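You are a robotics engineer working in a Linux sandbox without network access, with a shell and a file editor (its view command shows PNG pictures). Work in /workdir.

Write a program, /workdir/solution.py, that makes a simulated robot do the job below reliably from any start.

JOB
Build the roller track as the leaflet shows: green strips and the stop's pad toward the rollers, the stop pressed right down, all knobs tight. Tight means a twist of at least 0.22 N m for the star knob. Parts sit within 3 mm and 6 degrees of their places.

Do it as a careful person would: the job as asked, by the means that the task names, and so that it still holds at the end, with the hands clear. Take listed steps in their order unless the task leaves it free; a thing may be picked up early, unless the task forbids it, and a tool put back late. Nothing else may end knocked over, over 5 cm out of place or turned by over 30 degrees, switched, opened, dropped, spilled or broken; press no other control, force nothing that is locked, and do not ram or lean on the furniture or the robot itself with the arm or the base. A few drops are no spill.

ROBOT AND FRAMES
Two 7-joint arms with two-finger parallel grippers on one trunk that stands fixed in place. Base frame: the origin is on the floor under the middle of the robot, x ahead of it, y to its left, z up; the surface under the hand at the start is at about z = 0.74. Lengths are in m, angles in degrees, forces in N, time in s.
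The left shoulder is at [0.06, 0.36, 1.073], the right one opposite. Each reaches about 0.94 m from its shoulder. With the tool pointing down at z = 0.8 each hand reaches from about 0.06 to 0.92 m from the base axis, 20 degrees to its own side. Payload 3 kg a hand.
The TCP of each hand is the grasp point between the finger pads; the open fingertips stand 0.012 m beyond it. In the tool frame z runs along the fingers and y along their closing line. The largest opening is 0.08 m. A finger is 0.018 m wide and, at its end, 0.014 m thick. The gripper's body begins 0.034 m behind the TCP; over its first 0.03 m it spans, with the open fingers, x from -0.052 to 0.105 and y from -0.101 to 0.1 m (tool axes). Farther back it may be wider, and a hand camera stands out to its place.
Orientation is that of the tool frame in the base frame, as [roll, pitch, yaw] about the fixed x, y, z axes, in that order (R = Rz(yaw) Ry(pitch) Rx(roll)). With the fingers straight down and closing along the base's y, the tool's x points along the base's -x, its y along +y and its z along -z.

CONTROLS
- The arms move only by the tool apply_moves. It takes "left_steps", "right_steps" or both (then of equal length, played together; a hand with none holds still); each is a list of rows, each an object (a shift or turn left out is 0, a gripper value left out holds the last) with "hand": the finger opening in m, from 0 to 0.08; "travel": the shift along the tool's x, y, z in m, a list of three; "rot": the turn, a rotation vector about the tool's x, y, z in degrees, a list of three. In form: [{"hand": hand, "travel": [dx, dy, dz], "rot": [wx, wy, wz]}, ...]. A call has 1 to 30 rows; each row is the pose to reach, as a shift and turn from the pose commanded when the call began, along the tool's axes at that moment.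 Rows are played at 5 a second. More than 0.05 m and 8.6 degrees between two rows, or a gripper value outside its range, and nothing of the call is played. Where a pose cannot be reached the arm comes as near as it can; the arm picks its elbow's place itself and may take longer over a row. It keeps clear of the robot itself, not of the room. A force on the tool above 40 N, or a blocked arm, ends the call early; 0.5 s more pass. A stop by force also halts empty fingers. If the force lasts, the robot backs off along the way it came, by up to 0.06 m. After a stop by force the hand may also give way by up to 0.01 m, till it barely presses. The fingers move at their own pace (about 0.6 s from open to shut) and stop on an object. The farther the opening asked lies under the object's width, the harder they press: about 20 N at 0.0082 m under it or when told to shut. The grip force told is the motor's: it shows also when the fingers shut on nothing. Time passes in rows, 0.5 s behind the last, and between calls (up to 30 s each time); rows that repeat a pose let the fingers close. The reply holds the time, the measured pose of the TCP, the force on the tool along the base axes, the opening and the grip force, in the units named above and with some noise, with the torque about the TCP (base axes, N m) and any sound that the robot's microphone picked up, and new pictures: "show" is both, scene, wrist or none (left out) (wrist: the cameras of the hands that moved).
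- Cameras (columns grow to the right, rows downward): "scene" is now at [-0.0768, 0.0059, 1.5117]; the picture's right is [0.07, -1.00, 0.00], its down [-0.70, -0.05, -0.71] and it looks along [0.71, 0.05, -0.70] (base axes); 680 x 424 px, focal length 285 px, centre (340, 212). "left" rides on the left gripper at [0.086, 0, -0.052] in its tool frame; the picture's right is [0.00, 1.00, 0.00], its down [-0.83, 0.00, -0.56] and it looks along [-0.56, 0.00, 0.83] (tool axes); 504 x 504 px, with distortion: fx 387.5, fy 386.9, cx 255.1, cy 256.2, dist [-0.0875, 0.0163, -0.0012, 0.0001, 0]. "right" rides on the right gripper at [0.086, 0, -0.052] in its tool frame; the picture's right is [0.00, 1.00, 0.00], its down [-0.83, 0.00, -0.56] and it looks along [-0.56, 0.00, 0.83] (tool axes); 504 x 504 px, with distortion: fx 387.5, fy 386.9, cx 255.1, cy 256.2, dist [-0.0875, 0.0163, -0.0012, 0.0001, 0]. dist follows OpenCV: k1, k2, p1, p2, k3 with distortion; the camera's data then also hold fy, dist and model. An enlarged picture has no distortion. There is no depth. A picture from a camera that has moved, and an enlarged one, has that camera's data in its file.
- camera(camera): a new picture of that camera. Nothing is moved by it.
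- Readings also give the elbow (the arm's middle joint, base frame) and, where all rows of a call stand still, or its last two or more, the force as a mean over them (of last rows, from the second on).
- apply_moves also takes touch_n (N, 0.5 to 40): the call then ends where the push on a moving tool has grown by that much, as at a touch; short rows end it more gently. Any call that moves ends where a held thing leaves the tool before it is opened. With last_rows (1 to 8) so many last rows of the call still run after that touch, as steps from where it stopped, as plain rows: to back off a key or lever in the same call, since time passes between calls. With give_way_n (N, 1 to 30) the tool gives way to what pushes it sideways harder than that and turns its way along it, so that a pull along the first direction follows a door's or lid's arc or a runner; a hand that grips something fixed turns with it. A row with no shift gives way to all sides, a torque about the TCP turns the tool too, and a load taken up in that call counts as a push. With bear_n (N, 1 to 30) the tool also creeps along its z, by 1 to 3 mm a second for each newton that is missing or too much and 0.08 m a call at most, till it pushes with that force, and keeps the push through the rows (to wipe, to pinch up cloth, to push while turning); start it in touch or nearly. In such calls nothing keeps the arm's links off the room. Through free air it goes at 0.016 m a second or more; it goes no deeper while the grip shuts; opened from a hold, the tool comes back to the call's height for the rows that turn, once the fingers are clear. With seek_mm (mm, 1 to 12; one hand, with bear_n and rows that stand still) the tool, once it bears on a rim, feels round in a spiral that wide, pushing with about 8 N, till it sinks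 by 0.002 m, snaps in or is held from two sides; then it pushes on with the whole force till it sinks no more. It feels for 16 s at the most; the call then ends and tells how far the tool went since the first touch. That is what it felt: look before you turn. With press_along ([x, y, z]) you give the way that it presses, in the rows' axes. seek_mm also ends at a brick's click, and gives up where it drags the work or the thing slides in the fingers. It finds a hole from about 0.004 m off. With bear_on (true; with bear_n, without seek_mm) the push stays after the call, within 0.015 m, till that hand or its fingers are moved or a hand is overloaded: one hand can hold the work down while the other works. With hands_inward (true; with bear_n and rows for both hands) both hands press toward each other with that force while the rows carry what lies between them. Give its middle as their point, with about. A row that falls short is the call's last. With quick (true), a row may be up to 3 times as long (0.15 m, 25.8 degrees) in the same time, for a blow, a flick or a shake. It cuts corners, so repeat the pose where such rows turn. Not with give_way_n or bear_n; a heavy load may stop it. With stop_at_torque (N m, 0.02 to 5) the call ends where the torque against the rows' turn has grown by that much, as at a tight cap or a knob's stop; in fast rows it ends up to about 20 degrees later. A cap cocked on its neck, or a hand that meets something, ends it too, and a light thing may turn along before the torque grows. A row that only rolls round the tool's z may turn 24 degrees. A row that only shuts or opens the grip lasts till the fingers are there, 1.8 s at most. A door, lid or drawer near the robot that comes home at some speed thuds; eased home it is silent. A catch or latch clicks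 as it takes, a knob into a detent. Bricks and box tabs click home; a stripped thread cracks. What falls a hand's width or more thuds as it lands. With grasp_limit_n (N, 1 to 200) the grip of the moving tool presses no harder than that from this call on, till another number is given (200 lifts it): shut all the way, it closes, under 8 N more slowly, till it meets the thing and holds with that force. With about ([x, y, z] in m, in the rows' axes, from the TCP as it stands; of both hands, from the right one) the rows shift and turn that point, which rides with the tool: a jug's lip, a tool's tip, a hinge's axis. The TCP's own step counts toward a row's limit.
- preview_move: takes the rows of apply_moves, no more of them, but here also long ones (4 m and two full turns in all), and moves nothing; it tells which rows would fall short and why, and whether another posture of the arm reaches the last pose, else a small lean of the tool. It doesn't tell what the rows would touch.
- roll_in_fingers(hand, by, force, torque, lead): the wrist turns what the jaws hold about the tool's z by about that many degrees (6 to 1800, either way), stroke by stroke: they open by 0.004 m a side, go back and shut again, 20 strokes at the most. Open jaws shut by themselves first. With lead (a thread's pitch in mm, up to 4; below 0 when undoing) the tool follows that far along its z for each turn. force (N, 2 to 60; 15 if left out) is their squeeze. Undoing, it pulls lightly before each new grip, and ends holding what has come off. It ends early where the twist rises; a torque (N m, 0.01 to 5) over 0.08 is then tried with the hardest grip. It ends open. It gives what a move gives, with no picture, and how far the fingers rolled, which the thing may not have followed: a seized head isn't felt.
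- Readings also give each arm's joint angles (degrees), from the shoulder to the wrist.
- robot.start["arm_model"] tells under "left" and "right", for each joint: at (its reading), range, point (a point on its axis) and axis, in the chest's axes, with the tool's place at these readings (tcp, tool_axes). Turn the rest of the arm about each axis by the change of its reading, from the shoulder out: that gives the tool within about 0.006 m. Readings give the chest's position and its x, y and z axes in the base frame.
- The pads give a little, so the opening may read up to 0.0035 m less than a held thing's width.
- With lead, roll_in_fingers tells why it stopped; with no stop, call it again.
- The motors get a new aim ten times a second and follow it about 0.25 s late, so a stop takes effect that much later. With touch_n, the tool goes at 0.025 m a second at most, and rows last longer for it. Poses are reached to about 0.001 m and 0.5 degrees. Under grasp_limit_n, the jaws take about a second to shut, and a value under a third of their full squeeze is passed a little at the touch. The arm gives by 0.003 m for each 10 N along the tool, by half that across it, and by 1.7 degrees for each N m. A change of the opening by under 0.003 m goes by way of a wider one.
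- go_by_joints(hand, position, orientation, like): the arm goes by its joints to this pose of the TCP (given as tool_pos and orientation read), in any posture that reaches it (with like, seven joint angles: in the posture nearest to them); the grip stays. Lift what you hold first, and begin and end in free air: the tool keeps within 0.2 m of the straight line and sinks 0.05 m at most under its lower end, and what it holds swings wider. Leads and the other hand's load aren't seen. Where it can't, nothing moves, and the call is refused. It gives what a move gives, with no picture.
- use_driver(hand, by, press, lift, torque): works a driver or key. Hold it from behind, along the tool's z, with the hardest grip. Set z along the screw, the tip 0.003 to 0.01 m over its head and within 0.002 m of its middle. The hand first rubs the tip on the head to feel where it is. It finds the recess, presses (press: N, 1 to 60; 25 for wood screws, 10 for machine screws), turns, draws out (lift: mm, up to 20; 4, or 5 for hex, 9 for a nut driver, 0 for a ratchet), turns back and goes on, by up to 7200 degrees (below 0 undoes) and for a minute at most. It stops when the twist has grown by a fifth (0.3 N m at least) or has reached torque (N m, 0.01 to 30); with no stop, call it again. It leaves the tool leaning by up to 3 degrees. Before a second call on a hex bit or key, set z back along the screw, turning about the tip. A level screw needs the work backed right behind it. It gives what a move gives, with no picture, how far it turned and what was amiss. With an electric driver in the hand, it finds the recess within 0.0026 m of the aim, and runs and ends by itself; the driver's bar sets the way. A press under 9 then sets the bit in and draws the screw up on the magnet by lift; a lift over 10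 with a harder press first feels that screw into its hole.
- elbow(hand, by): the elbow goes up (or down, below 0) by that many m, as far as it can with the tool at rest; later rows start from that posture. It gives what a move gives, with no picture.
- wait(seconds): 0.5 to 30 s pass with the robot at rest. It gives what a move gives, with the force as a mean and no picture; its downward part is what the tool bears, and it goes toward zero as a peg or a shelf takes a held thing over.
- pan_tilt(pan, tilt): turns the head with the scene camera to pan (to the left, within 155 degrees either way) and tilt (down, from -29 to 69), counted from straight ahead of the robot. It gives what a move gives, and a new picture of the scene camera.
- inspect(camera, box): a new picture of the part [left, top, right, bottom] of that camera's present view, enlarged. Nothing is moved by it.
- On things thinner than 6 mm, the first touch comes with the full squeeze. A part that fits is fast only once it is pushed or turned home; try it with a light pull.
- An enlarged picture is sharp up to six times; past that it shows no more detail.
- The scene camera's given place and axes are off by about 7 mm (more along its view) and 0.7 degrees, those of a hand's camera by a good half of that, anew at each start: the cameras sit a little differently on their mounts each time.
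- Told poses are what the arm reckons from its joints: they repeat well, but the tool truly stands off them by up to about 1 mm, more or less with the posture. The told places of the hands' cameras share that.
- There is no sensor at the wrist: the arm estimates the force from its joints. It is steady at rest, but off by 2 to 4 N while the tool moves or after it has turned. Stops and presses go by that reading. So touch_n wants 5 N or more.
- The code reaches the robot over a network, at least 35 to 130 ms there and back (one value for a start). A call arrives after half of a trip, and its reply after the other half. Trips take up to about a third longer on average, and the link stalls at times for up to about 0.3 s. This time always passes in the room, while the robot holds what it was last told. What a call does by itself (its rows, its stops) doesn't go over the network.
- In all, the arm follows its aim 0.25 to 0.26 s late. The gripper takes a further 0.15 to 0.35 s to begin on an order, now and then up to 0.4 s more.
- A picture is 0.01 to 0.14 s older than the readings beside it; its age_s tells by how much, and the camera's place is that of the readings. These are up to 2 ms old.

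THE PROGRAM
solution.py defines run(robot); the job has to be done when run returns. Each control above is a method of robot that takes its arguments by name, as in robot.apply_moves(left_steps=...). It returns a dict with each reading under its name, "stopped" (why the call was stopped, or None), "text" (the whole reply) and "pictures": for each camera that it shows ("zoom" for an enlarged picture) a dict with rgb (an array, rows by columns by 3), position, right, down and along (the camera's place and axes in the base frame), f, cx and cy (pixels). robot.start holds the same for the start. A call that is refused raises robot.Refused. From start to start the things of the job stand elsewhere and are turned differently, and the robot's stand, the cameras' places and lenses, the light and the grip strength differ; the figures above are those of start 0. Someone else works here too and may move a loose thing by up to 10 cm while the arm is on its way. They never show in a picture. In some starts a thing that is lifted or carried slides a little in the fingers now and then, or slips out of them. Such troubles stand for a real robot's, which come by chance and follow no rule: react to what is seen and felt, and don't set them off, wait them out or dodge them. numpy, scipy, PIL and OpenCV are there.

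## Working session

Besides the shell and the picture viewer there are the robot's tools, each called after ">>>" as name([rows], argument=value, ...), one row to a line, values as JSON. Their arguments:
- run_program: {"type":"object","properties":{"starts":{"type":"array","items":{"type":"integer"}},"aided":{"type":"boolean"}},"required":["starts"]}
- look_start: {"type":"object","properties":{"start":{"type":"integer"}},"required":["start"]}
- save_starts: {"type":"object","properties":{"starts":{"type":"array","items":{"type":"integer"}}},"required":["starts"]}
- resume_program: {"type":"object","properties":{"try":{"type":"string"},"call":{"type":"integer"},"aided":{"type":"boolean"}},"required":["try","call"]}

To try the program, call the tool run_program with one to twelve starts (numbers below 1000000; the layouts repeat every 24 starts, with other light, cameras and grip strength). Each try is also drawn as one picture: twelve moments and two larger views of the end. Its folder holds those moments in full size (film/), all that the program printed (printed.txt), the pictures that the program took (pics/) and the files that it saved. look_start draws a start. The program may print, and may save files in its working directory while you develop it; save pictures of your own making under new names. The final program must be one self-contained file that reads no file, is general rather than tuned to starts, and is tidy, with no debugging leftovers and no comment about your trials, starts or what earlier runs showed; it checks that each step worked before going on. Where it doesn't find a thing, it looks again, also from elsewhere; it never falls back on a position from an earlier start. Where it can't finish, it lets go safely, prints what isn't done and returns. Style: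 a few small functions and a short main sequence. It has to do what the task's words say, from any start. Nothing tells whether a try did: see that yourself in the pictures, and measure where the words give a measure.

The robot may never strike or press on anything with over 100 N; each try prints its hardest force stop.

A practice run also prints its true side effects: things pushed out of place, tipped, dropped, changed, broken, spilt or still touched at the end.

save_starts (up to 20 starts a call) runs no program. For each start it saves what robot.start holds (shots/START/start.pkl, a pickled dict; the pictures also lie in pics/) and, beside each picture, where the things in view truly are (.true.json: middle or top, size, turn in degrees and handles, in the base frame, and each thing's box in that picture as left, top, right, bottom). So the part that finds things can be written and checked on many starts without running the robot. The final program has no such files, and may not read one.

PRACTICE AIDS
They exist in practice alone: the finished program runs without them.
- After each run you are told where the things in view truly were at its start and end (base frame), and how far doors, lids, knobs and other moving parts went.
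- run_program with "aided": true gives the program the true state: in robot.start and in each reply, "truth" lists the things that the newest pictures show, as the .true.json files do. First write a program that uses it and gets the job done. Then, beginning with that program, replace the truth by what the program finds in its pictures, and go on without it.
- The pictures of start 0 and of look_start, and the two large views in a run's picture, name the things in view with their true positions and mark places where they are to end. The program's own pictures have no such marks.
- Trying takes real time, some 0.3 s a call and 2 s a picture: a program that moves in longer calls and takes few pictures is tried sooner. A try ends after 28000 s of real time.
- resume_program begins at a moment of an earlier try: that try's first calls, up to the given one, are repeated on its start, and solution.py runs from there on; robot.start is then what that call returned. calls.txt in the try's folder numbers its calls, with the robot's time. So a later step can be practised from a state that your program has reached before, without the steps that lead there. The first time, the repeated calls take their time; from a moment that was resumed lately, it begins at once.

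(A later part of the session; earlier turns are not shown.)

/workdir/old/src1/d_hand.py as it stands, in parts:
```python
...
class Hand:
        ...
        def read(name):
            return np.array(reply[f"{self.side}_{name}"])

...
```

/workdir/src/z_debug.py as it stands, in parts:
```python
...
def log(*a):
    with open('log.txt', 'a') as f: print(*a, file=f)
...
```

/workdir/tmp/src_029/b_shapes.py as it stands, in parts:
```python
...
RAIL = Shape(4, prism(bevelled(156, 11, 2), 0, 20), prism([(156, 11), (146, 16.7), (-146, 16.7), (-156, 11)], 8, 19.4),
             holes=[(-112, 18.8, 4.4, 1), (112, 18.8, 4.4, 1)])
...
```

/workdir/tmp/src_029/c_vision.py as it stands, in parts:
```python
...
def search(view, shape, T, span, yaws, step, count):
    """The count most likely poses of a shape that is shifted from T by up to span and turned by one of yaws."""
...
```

View /workdir/tmp/m.jpg

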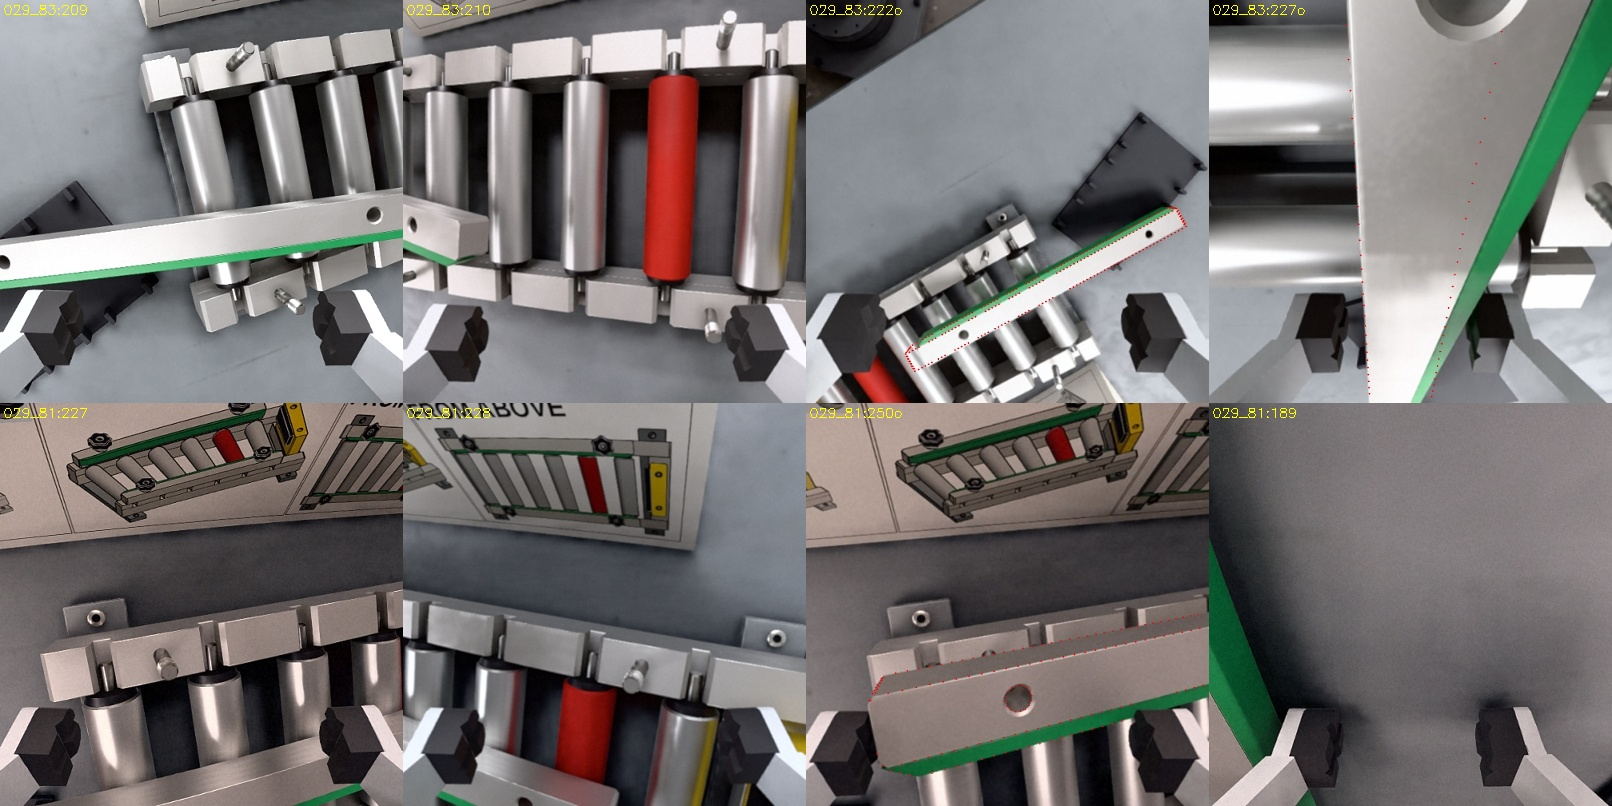

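```bash
cd /workdir && python3 - <<'E'
import glob,re
for f in sorted(glob.glob('runs/02[2-9]_*/log.txt')):
    L=open(f).read().split('\n'); last=None
    for i,l in enumerate(L):
        m=re.search(r'fit measure (\S+) RAIL.* at \[(.*?)\] \[(.*?)\]',l)
        if m and l.count('F[')==2:
            F=[re.search(r'F (\[.*?\])',x)[1] for x in L[i+1:i+11] if x.startswith('  #')]
            print(f[5:16],last,'->',m[2],*F[4::2]); break
        if m: last=m[2]
E
```

```text
024_start25 None -> -78.3 -0.8 102.3 [0.2 0.5 0.6]
024_start29 None -> -80.1 -0.2 103.5 [0.1 -0.7 -0.4]
024_start34 None -> -78.0 -0.1 103.4 [1.1 -0.6 -1.7]
024_start37 None -> -77.7 0.2 103.8 [-1.9 1.1 -0.7]
024_start39 None -> -78.8 -0.6 101.9 [-1.5 0.4 -3.0]
024_start40 None -> -77.9 -0.7 102.7 [1.2 0.8 -0.6]
024_start43 None -> -78.4 -1.1 103.6 [-0.4 -0.5 0.0]
024_start45 None -> -80.8 -1.8 102.6 [1.6 0.9 -1.1]
025_start50 -28.0 54.8 55.5 -> -28.3 56.4 55.2 [2.0 14.0 -0.4] [1.9 17.9 -1.2] [1.1 17.0 -2.0]
025_start54 -27.0 54.3 54.7 -> -27.2 53.7 54.3 [1.6 13.9 -1.7] [-0.6 16.3 -0.8] [0.5 18.4 -0.6]
025_start56 -27.9 54.9 55.0 -> -27.9 56.7 54.9 [1.6 14.2 0.8] [-1.5 15.0 -0.2] [0.0 14.1 -0.4]
025_start61 -27.5 55.0 54.8 -> -28.1 52.6 53.9 [1.1 18.2 -0.4] [-0.3 16.7 -1.6] [-0.4 17.3 -1.9]
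025_start62 -27.1 55.2 54.7 -> -27.4 56.7 55.0 [1.5 15.3 -0.9] [0.6 16.3 -1.1] [0.4 17.8 -2.5]
025_start67 -27.4 55.5 54.9 -> -27.9 54.0 54.6 [3.0 16.4 1.0] [2.1 16.5 -1.4] [0.8 15.8 -0.5]
025_start68 -28.4 55.0 54.8 -> -29.0 54.0 54.2 [2.1 15.5 -1.9] [-0.7 17.3 -1.9] [-1.0 19.7 -1.4]
025_start70 -27.5 56.0 54.6 -> -27.3 59.3 55.3 [-0.5 16.4 2.6] [-2.6 16.5 0.3] [-1.7 16.0 1.5]
025_start71 -27.5 54.7 54.8 -> -27.9 52.4 54.2 [1.2 17.6 1.5] [0.9 18.9 0.4] [0.3 18.6 -1.7]
027_start55 -28.1 54.8 54.5 -> -28.0 57.8 54.1 [3.0 14.1 0.2] [0.7 13.7 0.8] [-0.3 15.7 0.3]
029_start72 -27.8 55.2 54.3 -> -28.2 52.3 54.8 [1.4 15.9 1.5] [1.9 18.4 -1.8] [-0.3 18.8 1.4]
029_start73 -27.6 55.2 54.8 -> -27.9 54.8 54.6 [1.7 14.8 0.8] [-0.1 16.5 0.0] [0.5 17.9 1.0]
029_start75 -27.5 54.6 54.5 -> -28.1 52.1 54.3 [1.9 16.7 -0.3] [1.4 15.7 0.1] [1.2 16.7 0.2]
029_start76 -27.7 55.0 54.3 -> -27.6 54.4 54.4 [1.0 14.9 -0.4] [-1.1 15.8 -1.8] [-1.0 17.0 -2.7]
029_start77 -27.3 55.4 54.5 -> -27.3 57.3 54.9 [1.8 14.4 -1.6] [-1.4 14.6 0.1] [-0.4 14.6 0.3]
029_start78 -27.7 55.0 54.5 -> -28.0 57.3 54.7 [1.8 14.8 1.4] [0.7 17.9 -0.3] [-1.0 17.2 1.3]
029_start79 -28.2 55.1 54.3 -> -28.1 52.7 53.9 [1.4 16.0 -1.4] [-0.5 15.8 -1.8] [-0.7 16.3 -0.9]
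029_start80 -27.1 54.8 54.6 -> -28.0 52.8 54.1 [3.0 15.8 -1.2] [1.2 15.8 -0.9] [0.0 17.1 -0.8]
029_start81 -27.4 54.8 54.4 -> -26.9 57.6 54.5 [1.9 14.5 1.1] [0.0 -0.4 0.3] [0.0 -0.3 0.3]
029_start82 -28.0 54.9 55.0 -> -28.0 54.2 55.5 [2.5 17.0 0.1] [-0.1 14.1 0.2] [-1.1 16.4 -1.0]
029_start83 -27.4 55.4 54.3 -> -35.7 62.7 52.3 [2.2 -2.0 -2.7] [2.4 -0.2 -3.8]
```

```bash
cd /workdir && for a in "72 284 300" "72 735 811" "77 283 352" "82 280 418"; do set -- $a; echo "== $1"; dev/lb 029_start$1 $2 $3 x | cut -c1-135 | uniq | head -26; done
```

```text
== 72
 seen 0287_r knob [-42.6 -446.2 -0.3]-14:0.83 [-165.6 -445.5 -0.2]-29:0.79 [75.1 -460.1 0]88:0.67 [-124 -520.3 -0.3]151:0.66
 seen 0289_r knob [-165 -446 -0.5]-148:0.71
TROUBLE 292 the knob isn't seen where it should be
  grasp 0292_r KNOB n80 d [2.9 -5.9 1.5] [-0.3 -0.2 0.5] at [-162.2 -451.8 1] [0.1 -0.5 -147.4] q 0.05
 seen 0297_r knob [-42.5 -446.2 -0.3]46:0.85 [-137.1 -354.2 -0.2]150:0.82 [75.4 -460.1 -0.1]89:0.70 [-124.2 -520.4 -0.3]-29:0.68
 seen 0299_r knob [-136.8 -354.6 -0.2]30:0.70
== 72
  m 0737_r KNOB n38 d [-1.3 -1.5 2.4] [-6.5 6.9 -0.7] at [77.9 -113.7 106.7] [-3.6 9.1 38.8] q 0.41 F[0.2 0.2 -0.5]0.77
  m 0739_r KNOB n24 d [-0.3 -0.6 1.2] [-2.8 2.2 -1] at [78.4 -113.1 84.7] [-1.7 3.1 38.1] q 0.46 F[0.2 0.9 -0.7]0.70
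  m 0741_r KNOB n40 d [-0.5 -0.1 -0.2] [-0.7 1 -0.1] at [78.8 -111.6 83.4] [-0.4 1.2 39.5] q 0.39 F[0.3 1.1 -0.8]0.70
 #742 r 1493.5 [78.3 -112.4 98.3] 41.1 48.1 F [-0.7 -2.6 2.6] w 33.1 39.5 TOUCH
  m 0743_r KNOB n42 d [-0.8 -0.2 -0.2] [-0.4 2.7 0] at [78.2 -112.1 83.2] [0.1 3.6 39.5] q 0.39 F[0.3 1 -0.8]0.70
TROUBLE 747 the knob isn't seen where it should be
  see_knob 0747_r KNOB n80 d [-0.8 0.3 1.4] [0.5 -0.3 20.9] at [78.2 -111.7 78.4] [0.5 -0.3 20.9] q 0.09
 seen 0752_r knob
 seen 0754_r knob
 seen 0756_r knob [168.2 -3 17]-180:0.45 up[0 1 0] [167.6 -72.2 16.7]-14:0.42 up[0 1 0] [167.2 -22.7 14.7]-180:0.35 up[0 1 0] [168.6 -5
 seen 0758_r knob [-72.3 -261.5 16]90:0.31 up[0 1 0]
 seen 0760_r knob
 seen 0763_r knob
 seen 0765_r knob
 seen 0767_r knob [-71.7 -256.3 15.3]89:0.29 up[0 1 0.1]
 seen 0769_r knob
 seen 0774_r knob
 seen 0776_r knob
 seen 0778_r knob [167.3 -72 16.8]-13:0.44 up[0 1 0] [155.7 -114.8 14.9]166:0.43 up[0 1 0] [168.8 27.1 15.1]2:0.39 up[0 1 0]
 seen 0780_r knob
 seen 0782_r knob
 seen 0784_r knob [-32.3 -146.7 83.9]-178:0.29 up[0 1 -0.1]
 seen 0786_r knob
 seen 0789_r knob
 seen 0793_r knob
 seen 0795_r knob
== 77
  m 0283_l KNOB n44 d [-0.2 -0.6 1] [-0.9 1.2 0.6] at [79.2 111.3 84.8] [-0.8 1.1 6.4] q 0.38 F[-0.6 -0.3 0.1]0.57
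  m 0285_l KNOB n42 d [0.2 0.6 -0.9] [-0.2 -0.6 -0.1] at [78.9 112.9 82.8] [-0.7 -0.5 5.8] q 0.38 F[-1.1 -0.5 0.2]0.51
  m 0287_l KNOB n46 d [0.2 -0.5 0.6] [0 -1 -1.1] at [78.9 112.4 83.1] [0.1 -1.1 4.8] q 0.37 F[-0.7 -0.6 0.1]0.45
  m 0290_l KNOB n54 d [-1 0.4 -1.3] [1.2 2.3 -0.1] at [78.9 111.4 79] [1.6 2 5.6] q 0.34 F[-0.8 -0.4 0]0.58
TROUBLE 294 the knob isn't seen where it should be
  see_knob 0294_l KNOB n80 d [-1.8 -0.3 -1] [-0.3 -1.6 34.5] at [77.2 111.7 76] [-0.3 -1.6 34.5] q 0.10
 seen 0299_l knob
 seen 0301_l knob
 seen 0303_l knob [188.7 27.5 14.9]0:0.37 up[0 1 0] [194.4 -49.3 16.5]-15:0.37 up[0 1 0] [184.1 48.6 15.6]1:0.28 up[0 1 0]
 seen 0305_l knob
 seen 0307_l knob
 seen 0309_l knob
 seen 0311_l knob
 seen 0315_l knob
 seen 0317_l knob
 seen 0319_l knob [178.6 -90.7 15.4]165:0.43 up[0 1 0] [194.3 -49.1 16.4]-15:0.38 up[0 1 0] [189.4 8.4 15]-2:0.38 up[0 1 0] [189.1 19.1
 seen 0321_l knob
 seen 0323_l knob
 seen 0325_l knob [-59.3 19.5 70]121:0.29
 seen 0327_l knob
 seen 0330_l knob
 seen 0334_l knob
 seen 0336_l knob
 seen 0338_l knob [189.4 8.7 15.2]-2:0.37 up[0 1 0] [194.3 -48.8 16.1]-15:0.35 up[0 1 0] [183.1 -91.9 15.6]166:0.35 up[0 1 0] [188.5 19
 seen 0340_l knob [22.7 138 79.9]0:0.32 up[0 0.8 0.6]
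 seen 0342_l knob
== 82
 seen 0280_l knob [-179.4 0.4 -1.1]-59:0.62
  grasp 0283_l KNOB n44 d [-1 0 1.2] [-0.1 0 0] at [-180.4 0.4 0.1] [-0.1 0 -59] q 0.37
  m 0287_l KNOB n32 d [0.8 0.3 0.1] [0.8 -0.3 0.2] at [78.9 112.8 104.1] [1.3 0 -53.4] q 0.43 F[-0.4 -0.8 -0.4]0.47
  m 0289_l KNOB n52 d [0.3 -1.1 -0.1] [-1.4 -1.3 1.3] at [79.8 111.5 84] [-0.6 -1.7 -52.5] q 0.35 F[-0.6 -0.6 -0.4]0.37
  m 0291_l KNOB n42 d [-0.5 0.2 0.2] [-0.2 2.2 0] at [77.9 112.6 83.1] [-1.5 1.9 -53.8] q 0.39 F[-0.6 -0.7 -0.5]0.39
  m 0293_l KNOB n48 d [-0.4 -0.3 -0.1] [-0.1 2.3 -0.8] at [78.5 111.3 83.2] [-1.3 2.1 -54.6] q 0.36 F[-0.5 -0.4 -0.4]0.43
  m 0295_l KNOB n46 d [0.4 0.3 0.2] [1.8 -1.9 0] at [79.8 112.2 84] [2.7 -1.2 -54.1] q 0.37 F[-0.4 -0.5 -0.3]0.45
  m 0297_l KNOB n38 d [0.2 1 -0.1] [1.7 -1.2 -0.3] at [78.8 112.9 84.2] [2.1 -0.3 -54] q 0.40 F[-0.4 -0.6 -0.5]0.44
TROUBLE 300 the knob isn't seen where it should be
  m 0300_l KNOB n80 d [1.2 0.7 3.2] [2.4 3.9 6.2] at [81.1 113.2 81.2] [0.4 4.8 -47.4] q 0.25 F[-0.9 -0.8 -0.5]0.44
 seen 0306_l knob [-181.6 -1.4 -1]-174:0.64
  grasp 0309_l KNOB n42 d [-0.3 0.1 1.3] [-0.2 -0.1 0.8] at [-181.9 -1.4 0.3] [0.2 -0.4 -173.1] q 0.39
  m 0313_l KNOB n26 d [0.2 -0.2 -0.3] [0.2 -0.9 0.3] at [79.1 111.6 103.5] [1.6 0.3 -172.6] q 0.45 F[-0.6 -0.7 -0.3]0.47
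  m 0315_l KNOB n50 d [0.1 -0.6 0.1] [0.2 -1 0.2] at [79.1 111.3 83.5] [1.3 0.5 -172.8] q 0.35 F[-0.6 -0.6 -0.5]0.38
  m 0317_l KNOB n52 d [-0.5 -0.3 -0.4] [0.1 -0.3 0.2] at [78.5 112 83.2] [1 -0.1 -172.8] q 0.35 F[-0.7 -0.7 -0.5]0.34
 #318 l 610.3 [79.4 112.6 94.6] 5.8 33.2 F [-2.5 0.3 1.5] w 32 37.2 TOUCH
  m 0319_l KNOB n62 d [-1.1 0.5 5.4] [-0.2 13.7 1.2] at [77.2 111.8 81.2] [-19.5 0.8 -170.5] q 0.31 F[-0.9 -0.6 -0.5]0.37
  m 0321_l KNOB n58 d [-1.6 -0.7 -3.9] [-1.2 1.2 1.8] at [75.5 111.2 77.3] [-21.5 -1.4 -168.7] q 0.32 F[-0.7 -0.3 -0.6]0.37
  m 0323_l KNOB n50 d [-0.1 0.6 0.6] [-0.1 1.9 -0.1] at [79.2 113.1 86.5] [-3 0.1 -172.8] q 0.36 F[-0.4 -0.5 0.1]0.64
  m 0325_l KNOB n60 d [0.7 -0.2 1.2] [0 -3.8 -1.2] at [79.2 112 84.4] [5.5 -0.6 -174.3] q 0.31 F[-0.4 -0.2 0.1]0.66
  m 0327_l KNOB n36 d [-0.7 -0.1 -1.7] [-0.6 3.2 -0.9] at [78.4 112 82.5] [-4.9 -0.2 -173.7] q 0.41 F[-0.5 -0.4 0]0.58
  m 0329_l KNOB n60 d [-0.1 0 -0.4] [0 0.1 0.2] at [79.2 111.7 83] [0.1 0.2 -172.6] q 0.32 F[-0.3 -0.5 0.1]0.57
  m 0331_l KNOB n60 d [0 -0.7 0.5] [-1.8 -0.3 0.9] at [79.4 111 81.5] [0.5 -2.6 -171.6] q 0.31 F[-0.5 -0.6 0.1]0.53
TROUBLE 335 the knob isn't seen where it should be
  see_knob 0335_l KNOB n80 d [-0.5 -1.5 2.8] [-0.1 -0.5 27.5] at [78.5 110.5 79.8] [-0.1 -0.5 27.5] q 0.12
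 seen 0340_l knob [12.5 239.1 -0.3]-135:0.37
```

```bash
cd /workdir && dev/lb 029_start72 738 747 | cut -c1-120 | grep "#"; dev/lb 029_start77 284 294 | cut -c1-120 | grep "#";  dev/lb 029_start82 294 300 | cut -c1-120 | grep "#";  dev/lb 029_start82 326 335 | cut -c1-120 | grep "#"; dev/pm 4 0.8 029_72:741o:255,370,120 029_77:287o:255,370,120 029_77:290o:255,370,120 029_82:297o:255,370,120 029_82:300o:255,370,120 029_82:317o:255,370,120 029_82:319o:255,370,120 029_82:331o:255,370,120; cat dev/kn; sed -n '/^def take_knob/,/^def see_knob/p' tmp/src_025/f_steps.py; grep -A3 "^KNOB\|^def star" tmp/src_025/b_shapes.py
```

```text
 #738 r 1488.2 [77.9 -113 99.4] 39.9 44.4 F [-2.7 0.1 0.2] w 33.1 39.9
 #740 r 1490.3 [78.2 -112.1 98.3] 40.9 47.9 F [-1.2 1.1 0.6] w 33.1 40.3
 #742 r 1493.5 [78.3 -112.4 98.3] 41.1 48.1 F [-0.7 -2.6 2.6] w 33.1 39.5 TOUCH
 #744 r 1496.8 [78.3 -112.6 98.7] -4.7 47.8 F [-0.3 0.3 0.6] w 33.1 39.8
 #745 r 1499 [78.2 -112.1 98.5] 41.5 47.7 F [-1.3 1.7 0.6] w 46.1 0.2 {'heard': 'thud'}
 #746 r 1499.8 [78.3 -112.5 98.2] 40.8 48.2 F [-0.2 1.2 1.3] w 46.1 0
 #284 l 531.1 [76.7 110.9 99.9] 5.7 47.1 F [0.6 -1.6 -0.2] w 32.2 42
 #286 l 533.4 [76.6 110.5 99.6] 4.8 46.8 F [1.3 -0.4 0.1] w 32.2 42.3
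 #288 l 535.5 [77.4 109.2 100.1] 5.6 45.8 F [0.4 -0.4 -0.3] w 32.2 41.9
 #289 l 536.9 [77.9 109.2 96.9] 5.6 45.9 F [-1.1 0.8 7.5] w 32.2 41.3
 #291 l 540.1 [77.3 108.6 96.7] -39.9 46 F [-2.3 1.2 4.7] w 32 40.6
 #292 l 542.9 [77.6 109.8 93.3] 5.6 46.1 F [-0.7 -1.5 -0.2] w 46 0.1
 #293 l 543.7 [77.9 109.8 97.5] 5.9 45.6 F [0.2 -0.8 -1.2] w 46 0
 #294 l 566.1 [79.6 112.6 102] 4.6 38.2 F [2.6 0.8 -2] w 32.4 37
 #296 l 568.4 [79.2 112.9 102.3] 6.2 35.8 F [1.7 1.4 -1.9] w 32.4 35.8
 #298 l 570.9 [80.3 113.2 100.3] 7.6 34.3 F [1.4 1.1 -0.2] w 32.3 36.4
 #299 l 572.3 [80.7 113.1 96] 7.5 34.4 F [-3.3 2.3 4.2] w 32 35
 #326 l 621 [78.6 112.5 100.1] 3.2 45.6 F [-2 3 -0.6] w 32 36.8
 #328 l 623.5 [78.4 112 101] 3.8 49 F [-2.1 3.2 -0.4] w 32 37.1
 #330 l 626.6 [78.6 112 99] 3.9 49.1 F [-2.4 1 8.1] w 32 36.9
 #332 l 630.1 [78.7 111.6 98.2] -41.9 49.2 F [-3.3 -2.5 9.1] w 32 37.4
 #333 l 632.9 [78.4 111.8 93.1] 3.7 49.1 F [-0.1 2.2 -0.3] w 46 0.1 {'heard': 'thud'}
 #334 l 633.8 [78.8 112.3 99.5] 4.2 49.1 F [-0.4 0.8 0.3] w 46 0
#!/usr/bin/env python3
# knob summary: kn RUN STEP [last n]
import sys,re,glob,numpy as np
on=False; rows=[]; prev=None; mv=None
for l in open(glob.glob(f'/workdir/runs/{sys.argv[1]}')[0]+'/log.txt'):
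    if l.startswith('STEP'): on=l.split()[1]==sys.argv[2]
    if not on: continue
    if l.startswith('TROUBLE'): rows.append('\n'+l[:50]+'\n')
    m=re.search(r'#(\d+).*yaw (\S+) .* F \[(.*?)\] M \[(.*?)\] w (\S+)',l)
    if m and float(m[5])<36: mv=f"#{m[1]} F{np.linalg.norm([float(x) for x in m[3].split()]):.0f} M{m[4].split()[2]}"+('T' if 'TWIST' in l else '')
    m=re.search(r'see_knob.* at \[(.*?)\] \[(.*?)\] q (\S+)',l)
    if m:
        y=float(m[2].split()[2]); d=None if prev is None else (prev-y+5)%60-5; prev=y
        rows.append(f"{mv} z{m[1].split()[2]} d{d if d is None else round(d)} q{m[3][1:]} |"); mv=None
print(len(rows),*rows[-int(sys.argv[3]) if len(sys.argv)>3 else 0:])
def take_knob(hand, least_lean):
    ways = [(yaw, 0) for yaw in (150, 185, 110)] + [(yaw, lean) for lean in (35, 45) for yaw in (10, 45, -20)]
    take(hand, STAR_KNOB, lambda T: [grip(apply(T, (0, 0, 16 + lean / 12)), yaw * hand.sign, lean)
                                     for yaw, lean in ways if lean >= least_lean])


def pass_knob(right):
    take_knob(right, 0)
    set_down(right, STAR_KNOB, at(-165, 0, 0, yaw_of(right.source)), 8, tolerance=3)
    let_go(right)


def wrist_range(hand, lean):
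    """The yaw at which a stroke on a knob begins, and how far it can go with this lean of the hand."""
    return (23 - 17 * hand.sign, 46) if lean > 10 else (75 + 70 * hand.sign, 150)


def stroke(hand, start, angle):
    """Grip the knob, turn it clockwise, let go and go back."""
    hand.move(hand.pose, turned(hand.pose, -angle), width=0, stop_at_torque=0.5)
    hand.part = None
    hand.move(hand.pose, turned(hand.pose, wrap(yaw_of(start) - yaw_of(hand.pose))), width=46)
    hand.move(start)


def start_knob(hand, stud, lean):
    take_knob(hand, lean)
    yaw, sweep = wrist_range(hand, lean_of(hand.pose))
    set_down(hand, STAR_KNOB, stud @ at(z=7.5, yaw=yaw + yaw_of(hand.source) - yaw_of(hand.pose)), 6, tolerance=0.8)
    del left_at[STAR_KNOB.name]
    stroke(hand, hand.pose, sweep)
    see_knob(hand, stud @ at(z=7))


def see_knob(hand, T):
def star(radius):
    return circle(radius + 1.4 * np.cos(np.arange(72) * np.pi / 6), corners=72)


--
KNOB = Shape(99, solid((star(13.9), 8), (star(15.65), 9.7), (star(15.65), 19.7), (star(13.9), 22)), prism(circle(9), 0, 8),
             holes=[(0, 21.9, 5.3)])
```

View /workdir/tmp/m.jpg

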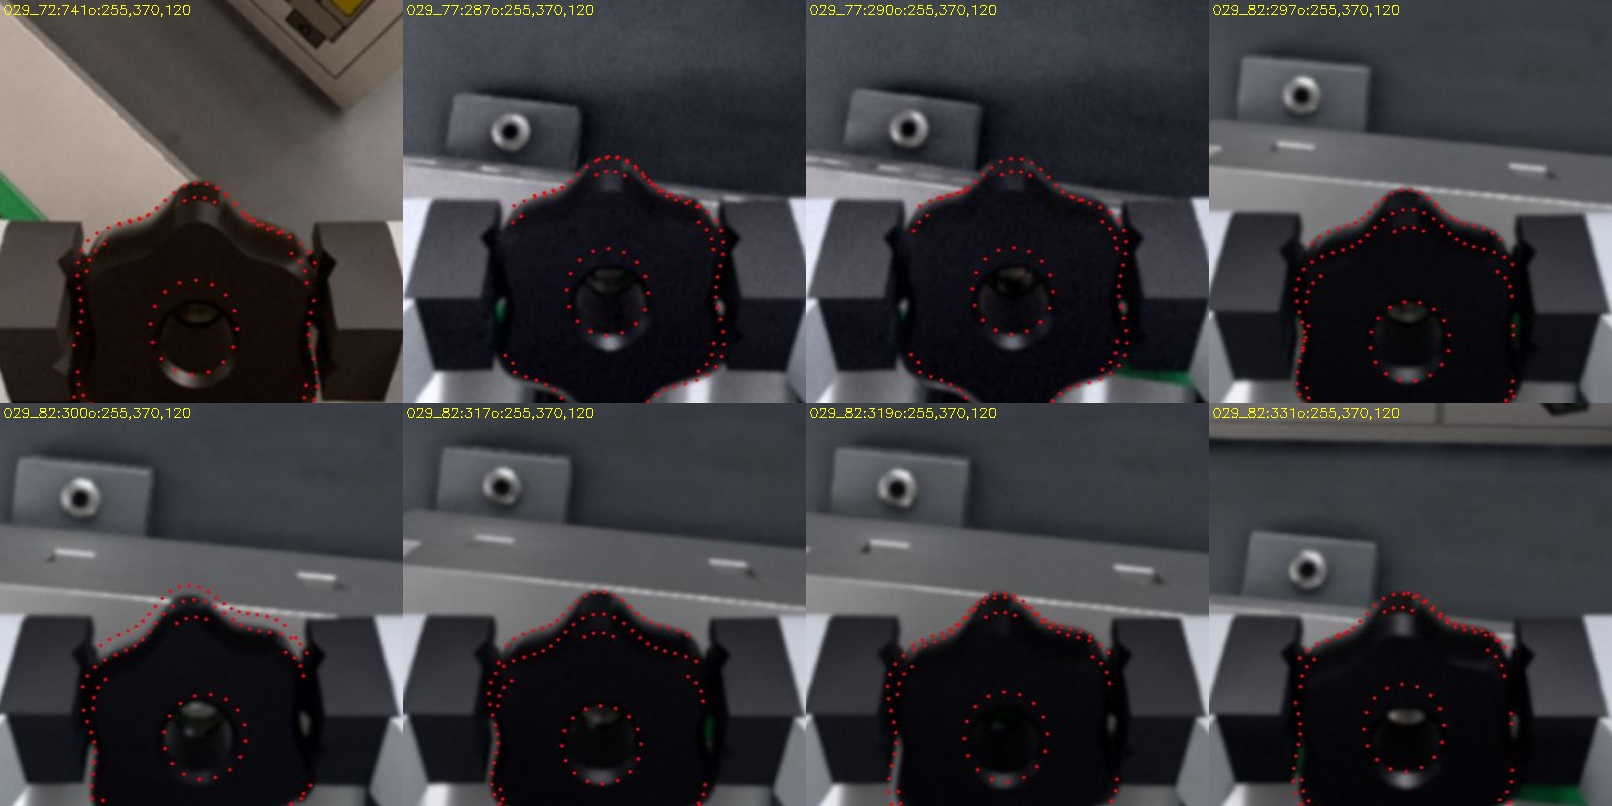

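```bash
cd /workdir && for a in "78 485 500" "78 690 712" "79 278 300" "79 598 630" "80 484 521" "82 335 370"; do set -- $a; echo "== $1"; dev/lb 029_start$1 $2 $3 x | grep -v "knob$" | cut -c1-150 | uniq | head -20; done
```

```text
== 78
 seen 0487_r knob [-42.4 -477.3 -0.2]164:0.81 [62.9 -429.3 -0.2]43:0.68 [-172.8 -487.5 -0.2]90:0.65
 seen 0489_r knob [-171.8 -488 0.5]-91:0.72
  grasp 0492_r KNOB n2 d [-0.1 -0.3 0.2] [0 0 -0.1] at [-171.9 -488.3 0.7] [0 0 -91.1] q 0.61
TROUBLE 495 the knob isn't seen where it should be
  m 0495_r KNOB n80 d [-4.7 0.6 -3.1] [-0.9 5.1 -0.8] at [-82.3 -111.8 101.2] [2.4 4.6 63.6] q 0.21 F[0.4 -0.7 0.3]0.57
== 78
  see_knob 0693_l KNOB n2 d [0 -0.6 0.2] [0.1 0 24.8] at [-79 111.4 69.9] [0.1 -0.1 124.9] q 0.62
  see_knob 0697_l KNOB n2 d [0.1 -0.6 0] [0.1 0.1 -29.7] at [-78.9 111.4 69.9] [0.1 0.1 -54.8] q 0.64
  see_knob 0701_l KNOB n2 d [0.1 -0.5 0] [0.1 0.1 -30.2] at [-78.9 111.5 69.9] [0 0.1 -115] q 0.63
STEP 20 start_knob right call 702 10:31:54
 seen 0706_r knob [64.1 -429.2 -0.1]43:0.67
== 79
 seen 0279_r knob [-157.8 -433.7 -0.9]-61:0.73
  grasp 0282_r KNOB n2 d [0.1 0.2 0.9] [0 0 0] at [-157.7 -433.5 0] [0 0 -60.6] q 0.56
 #284 r 523.6 [-170.8 -341.7 57.6] -155.6 0.3 F [-1.3 1.7 0.6] w 0 16.6 stopped in row 9 (right hand): the held thing left the tool; the commanded pos
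TROUBLE 284 stopped in row 9 (right hand): the held thing left the tool; the commanded pose is now the measured one
TROUBLE 284 the knob has slipped out
 seen 0288_r knob [-149 -394.2 6]180:0.33 up[0 0.8 0.6]
 seen 0291_r knob [-99.9 -477.1 -0.1]42:0.85 [-38.3 -461.5 -0.1]-122:0.77 [2.3 -519 -0.1]32:0.69 [-146.1 -394.9 5.8]-167:0.39 up[0 0.8 
 seen 0295_r knob [-100.4 -476.4 -0.2]-144:0.75
  grasp 0298_r KNOB n2 d [0.1 0.2 0.3] [0 0 0.2] at [-100.3 -476.1 0.1] [0 0 -143.8] q 0.69
== 79
 seen 0599_r knob [1.2 -518.3 -1.1]-25:0.93
  grasp 0602_r KNOB n14 d [-0.6 0.1 0] [0 0 0.3] at [0.6 -518.2 -1.1] [0 0 -24.8] q 0.50
 #604 r 1215.5 [-180.9 -160.5 68.2] 40.4 34.8 F [1.6 2.3 -2] w 0 17.2 stopped in row 22 (right hand): the held thing left the tool; the commanded pose
TROUBLE 604 stopped in row 22 (right hand): the held thing left the tool; the commanded pose is now the measured one
 seen 0611_r knob [-180.6 -289 -0.2]-14:0.69 [-148.7 -381.7 -0.1]-106:0.39 [159.6 -215.4 16.1]16:0.33 up[0 1 0]
 seen 0613_r knob [-181.2 -288.1 -1.2]166:0.88
  grasp 0616_r KNOB n28 d [-0.6 0.1 0.7] [-0.1 -0.1 -0.4] at [-181.9 -288 -0.4] [-0.1 0.1 165.2] q 0.45
  m 0620_r KNOB n2 d [0.4 -0.2 -0.4] [0.2 -0.1 0.2] at [-79.1 111.5 102.9] [0.4 0.3 -140.3] q 0.55 F[-0.1 0.1 0.3]0.70
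  m 0622_r KNOB n28 d [0 0.1 0.7] [0 -0.1 0.1] at [-78.4 111.9 84.3] [0.2 -0.3 -140.3] q 0.44 F[-0.2 0 -0.2]0.68
  m 0624_r KNOB n20 d [-1.8 -1.9 -0.7] [-4.8 5.8 0.2] at [-80.6 110.2 78.3] [-9.4 -3.2 -139.8] q 0.47 F[-0.3 0 -0.2]0.68
  see_knob 0628_r KNOB n2 d [-0.3 -0.3 0.7] [0.1 0 -6.2] at [-79.3 111.7 77.7] [0.1 0 -6.2] q 0.56
STEP 19 tighten_knob left call 628 10:29:41
== 80
 seen 0484_r knob [-141.6 -467.6 -1.2]44:0.76
  grasp 0487_r KNOB n2 d [0.4 0.7 0] [0 0 -0.2] at [-141.2 -466.9 -1.2] [0 0 43.5] q 0.67
 #489 r 875 [-120.6 -351.7 57.2] -90.2 0.3 F [-1.9 1.3 -0.3] w 0 16.2 stopped in row 11 (right hand): the held thing left the tool; the commanded pose
TROUBLE 489 stopped in row 11 (right hand): the held thing left the tool; the commanded pose is now the measured one
 seen 0493_r knob [-132.9 -426.2 -0.9]-116:0.73
 #495 r 886.8 [-132.6 -426.4 30.3] -175.6 0.4 F [1.1 -1.2 -0.1] w 47.3 0.2 TOUCH
 #496 r 887.9 [-132.5 -426.4 30.3] -175.6 0.3 F [-0.9 0.6 1.2] w 46.9 0.2 TOUCH
 seen 0500_r knob [-133.2 -426.4 -0.9]-176:0.69
  grasp 0503_r KNOB n2 d [0 0.5 -0.1] [0 0 0.2] at [-133.2 -425.9 -1.1] [0 0 -175.8] q 0.62
 #505 r 905.9 [-91.4 -175.8 118.2] -19.4 0.2 F [-2.3 1.2 -0.5] w 0 18.4 stopped in row 19 (right hand): the held thing left the tool; the commanded po
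TROUBLE 505 stopped in row 19 (right hand): the held thing left the tool; the commanded pose is now the measured one
 seen 0512_r knob [36.9 -342.2 -0.3]-134:0.69 [-61 -500.1 -0.3]-88:0.62
 seen 0514_r knob [35.7 -341.2 -1.5]167:0.87
  grasp 0517_r KNOB n24 d [0 -0.2 0.4] [-0.4 0 0.3] at [35.7 -341.4 -1.1] [-0.1 0.5 167.3] q 0.46
TROUBLE 520 the knob isn't seen where it should be
  m 0520_r KNOB n80 d [0.8 1.1 2.9] [0.5 3.5 6.2] at [-78.4 -111.2 106.2] [-3.7 1.9 -133.3] q 0.22 F[0 0.9 -0.1]0.66
== 82
  see_knob 0335_l KNOB n80 d [-0.5 -1.5 2.8] [-0.1 -0.5 27.5] at [78.5 110.5 79.8] [-0.1 -0.5 27.5] q 0.12
 seen 0340_l knob [12.5 239.1 -0.3]-135:0.37
 seen 0342_l knob [15.2 231.9 18.9]100:0.60 up[0 0 -1]
  grasp 0345_l KNOB n52 d [-0.8 -0.5 2.2] [-0.2 0 -1.9] at [14.4 231.4 21.1] [-117.4 -136.3 0.2] q 0.37
 seen 0356_l knob [-171.4 -4.9 5.7]-91:0.37 up[0 0.8 0.6]
 seen 0361_l knob [-185.6 -4.2 -0.2]-105:0.38
 seen 0363_l knob [-185 -5 0.3]74:0.32
 seen 0368_l knob [-187.1 1.8 0]-30:0.39
 seen 0370_l knob [-183.7 -4.8 -0.7]-105:0.29
```

```bash
cd /workdir && dev/lb 029_start78 706 730 x | grep -v "knob$" | cut -c1-150 | head -5; dev/lb 029_start82 345 356 | cut -c1-130; dev/lb 029_start80 494 496 | cut -c1-130; dev/pm 4 0.8 029_78:495o:255,370,120 029_80:520o:255,370,120 029_79:624o:255,370,120 029_80:493o 029_79:288o:255,255,120 029_82:356o:255,255,120 029_82:363o:255,255,120 029_82:342o:255,255,120 029_80:510 029_80:512o 029_77:299 029_77:301
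```

```text
 seen 0706_r knob [64.1 -429.2 -0.1]43:0.67
 seen 0713_r knob [170.8 -112.6 16.2]-15:0.36 up[0 1 0] [191.9 -83.9 0.1]89:0.33 [156.2 -6.7 7.2]92:0.32 up[0 0.8 0.6] [180.9 7.8 0.1]1
 seen 0715_r knob [146.9 -386.3 0.1]163:0.57 [119.6 -390.2 0]149:0.29 [132.2 -224.6 14.5]30:0.29 up[0 1 0]
 seen 0721_r knob [147.2 -385.9 -0.1]-29:0.54 [122.4 -395.7 -0.3]106:0.28
 seen 0725_r knob [147.7 -386.3 -0.2]-28:0.52 [135.3 -232.8 0.1]90:0.33 [121.3 -390 -0.3]-30:0.33
  grasp 0345_l KNOB n52 d [-0.8 -0.5 2.2] [-0.2 0 -1.9] at [14.4 231.4 21.1] [-117.4 -136.3 0.2] q 0.37
 #346 l 663.6 [14.7 231.6 16.8] 100.2 28 F [-2.6 1.4 -0.7] w 32.3 37.1
 #347 l 670.4 [-159.9 22.4 79] 10.3 43.8 F [-2.8 1.1 -3.1] w 32.2 37.3
 #348 l 672 [-179.1 -0.6 39.6] 0 51.9 F [-4.2 0.1 -3] w 32.2 36.7
 #349 l 673.8 [-178.4 -0.9 19.8] 0 52 F [0.5 0 3.1] w 32.2 37.2
 #350 l 675.2 [-178.2 -0.7 18.8] 0 52 F [0 -0.7 -0.7] w 42.2 0.1
 #351 l 676.7 [-179.2 -0.7 78.6] 0.1 52 F [-0.6 -1.1 -1.2] w 42.2 0.1
 #352 l 682.8 [-172.3 -0.3 108.1] 149.9 5.2 F [2 0.2 3.1] w 80 0
 seen 0353_l knob
 #354 l 687.4 [-172.8 -0.5 200.2] 149.9 5.2 F [2.1 -0.7 5] w 80 0.1
 #355 l 689.4 [-182.5 9.1 331.9] 90 24.8 F [0.3 -0.5 0.9] w 80 0.1
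 seen 0356_l knob [-171.4 -4.9 5.7]-91:0.37 up[0 0.8 0.6]
 #494 r 884.4 [-132.8 -426.5 60.4] -175.7 0.2 F [1.8 0.2 1.4] w 46.9 0.1
 #495 r 886.8 [-132.6 -426.4 30.3] -175.6 0.4 F [1.1 -1.2 -0.1] w 47.3 0.2 TOUCH
 #496 r 887.9 [-132.5 -426.4 30.3] -175.6 0.3 F [-0.9 0.6 1.2] w 46.9 0.2 TOUCHTraceback (most recent call last):
  File "/workdir/dev/pm", line 9, in <module>
    o=c.endswith('o'); c=int(c.rstrip('o')); i=[int(n[:4]) for n in names].index(c)
                                               ~~~~~~~~~~~~~~~~~~~~~~~~~~~~~~~~~^^^
ValueError: 510 is not in list
```

View /workdir/tmp/m.jpg

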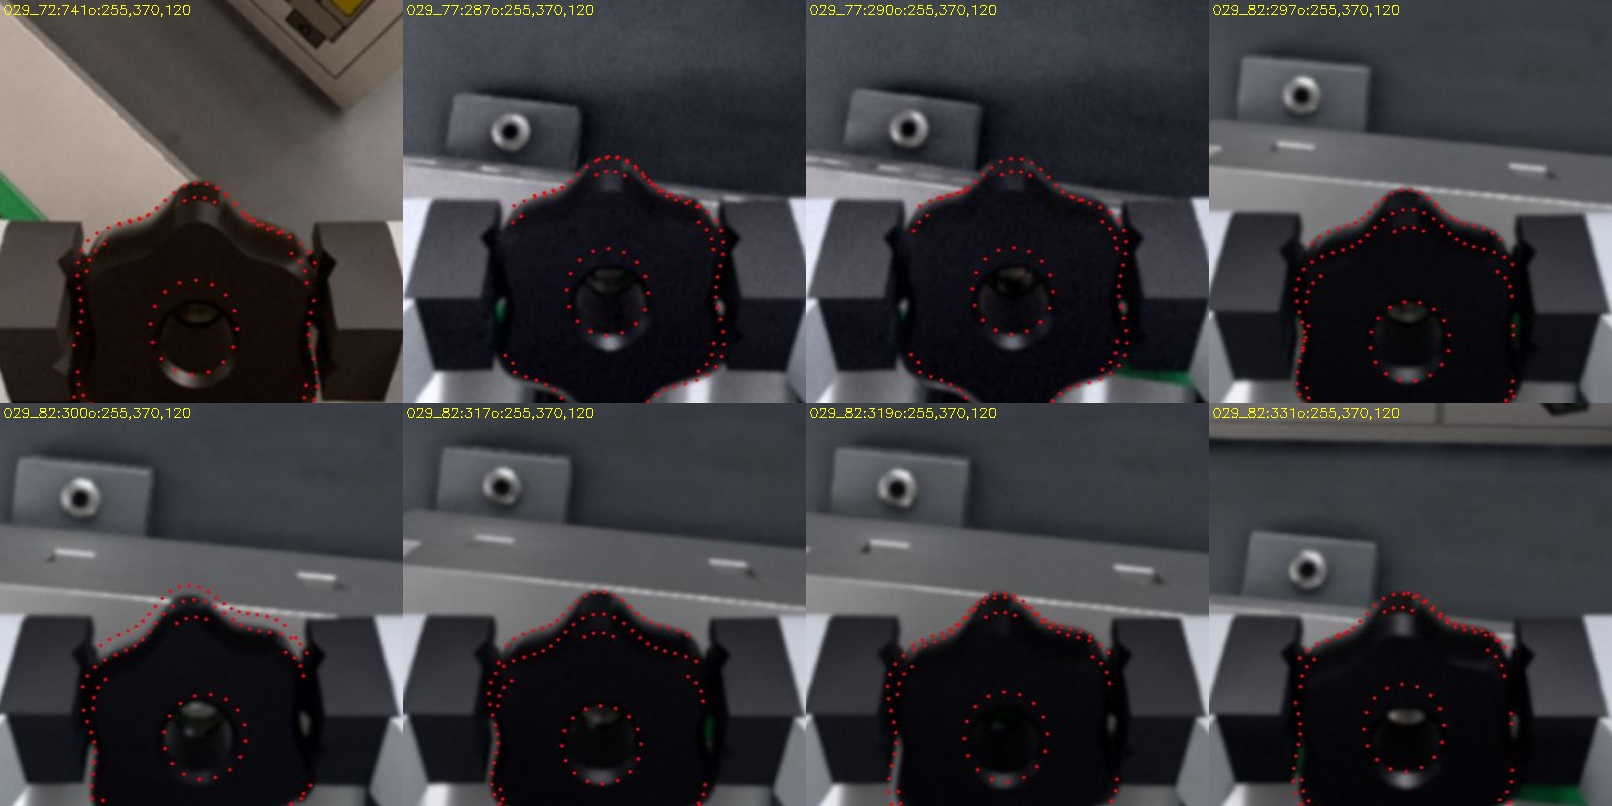

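```bash
cd /workdir && sed -i 's/i=\[int(n\[:4\]) for n in names\].index(c)/i=int(np.argmin([abs(int(n[:4])-c) for n in names]))/' dev/pm && dev/pm 4 0.8 029_78:495o:255,370,120 029_80:520o:255,370,120 029_79:624o:255,370,120 029_80:493o 029_79:288o:255,255,120 029_82:353:255,255,120 029_82:363o:255,255,120 029_82:342o:255,255,120 029_80:509 029_80:512o 029_77:299 029_77:301
```

```text
(no output)
```

View /workdir/tmp/m.jpg

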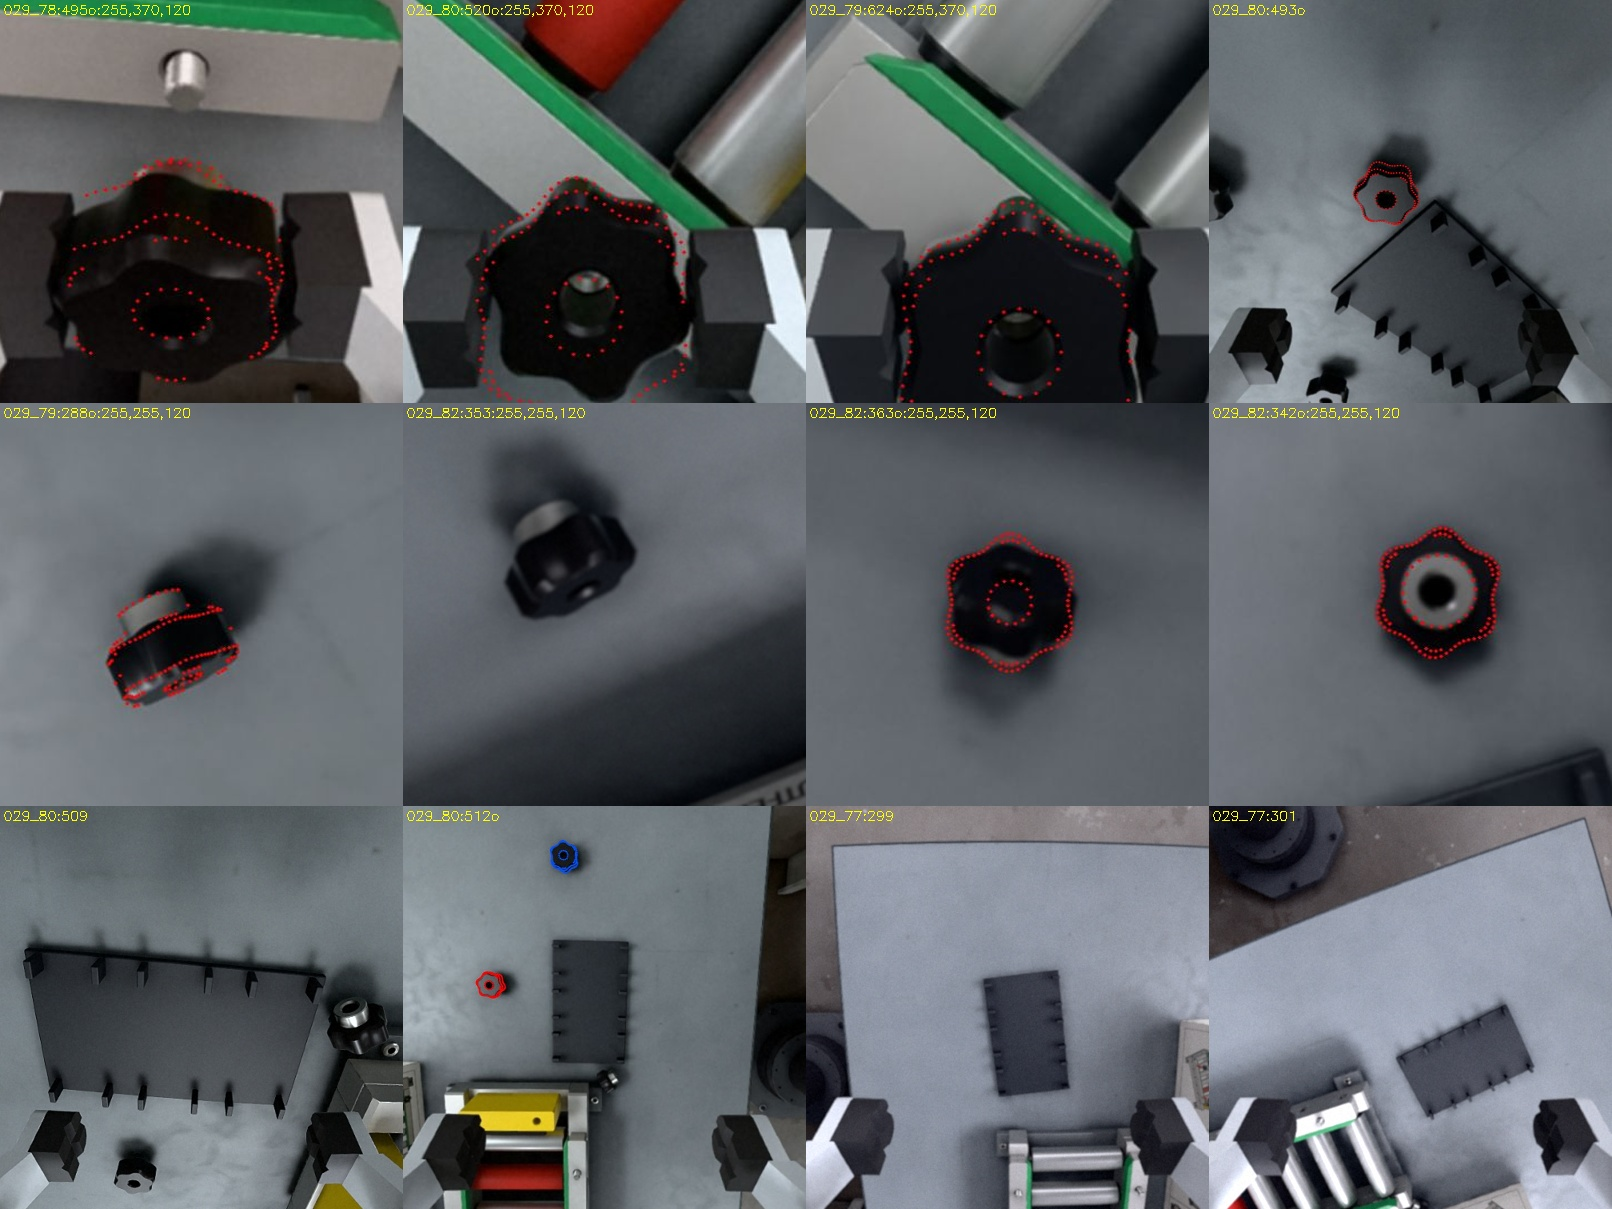

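```bash
cd /workdir && dev/pm 3 1 029_79:288:238,282,52 029_82:353:235,228,52 029_80:509:450,275,52 029_78:495:240,420,90 029_72:741:258,420,90 029_82:342:255,247,52 && python3 -c "
import cv2,numpy as np
im=cv2.imread('tmp/m.jpg'); cv2.imwrite('tmp/m.jpg',(255*(im/255.)**0.55).astype('uint8'))"
```

```text
(no output)
```

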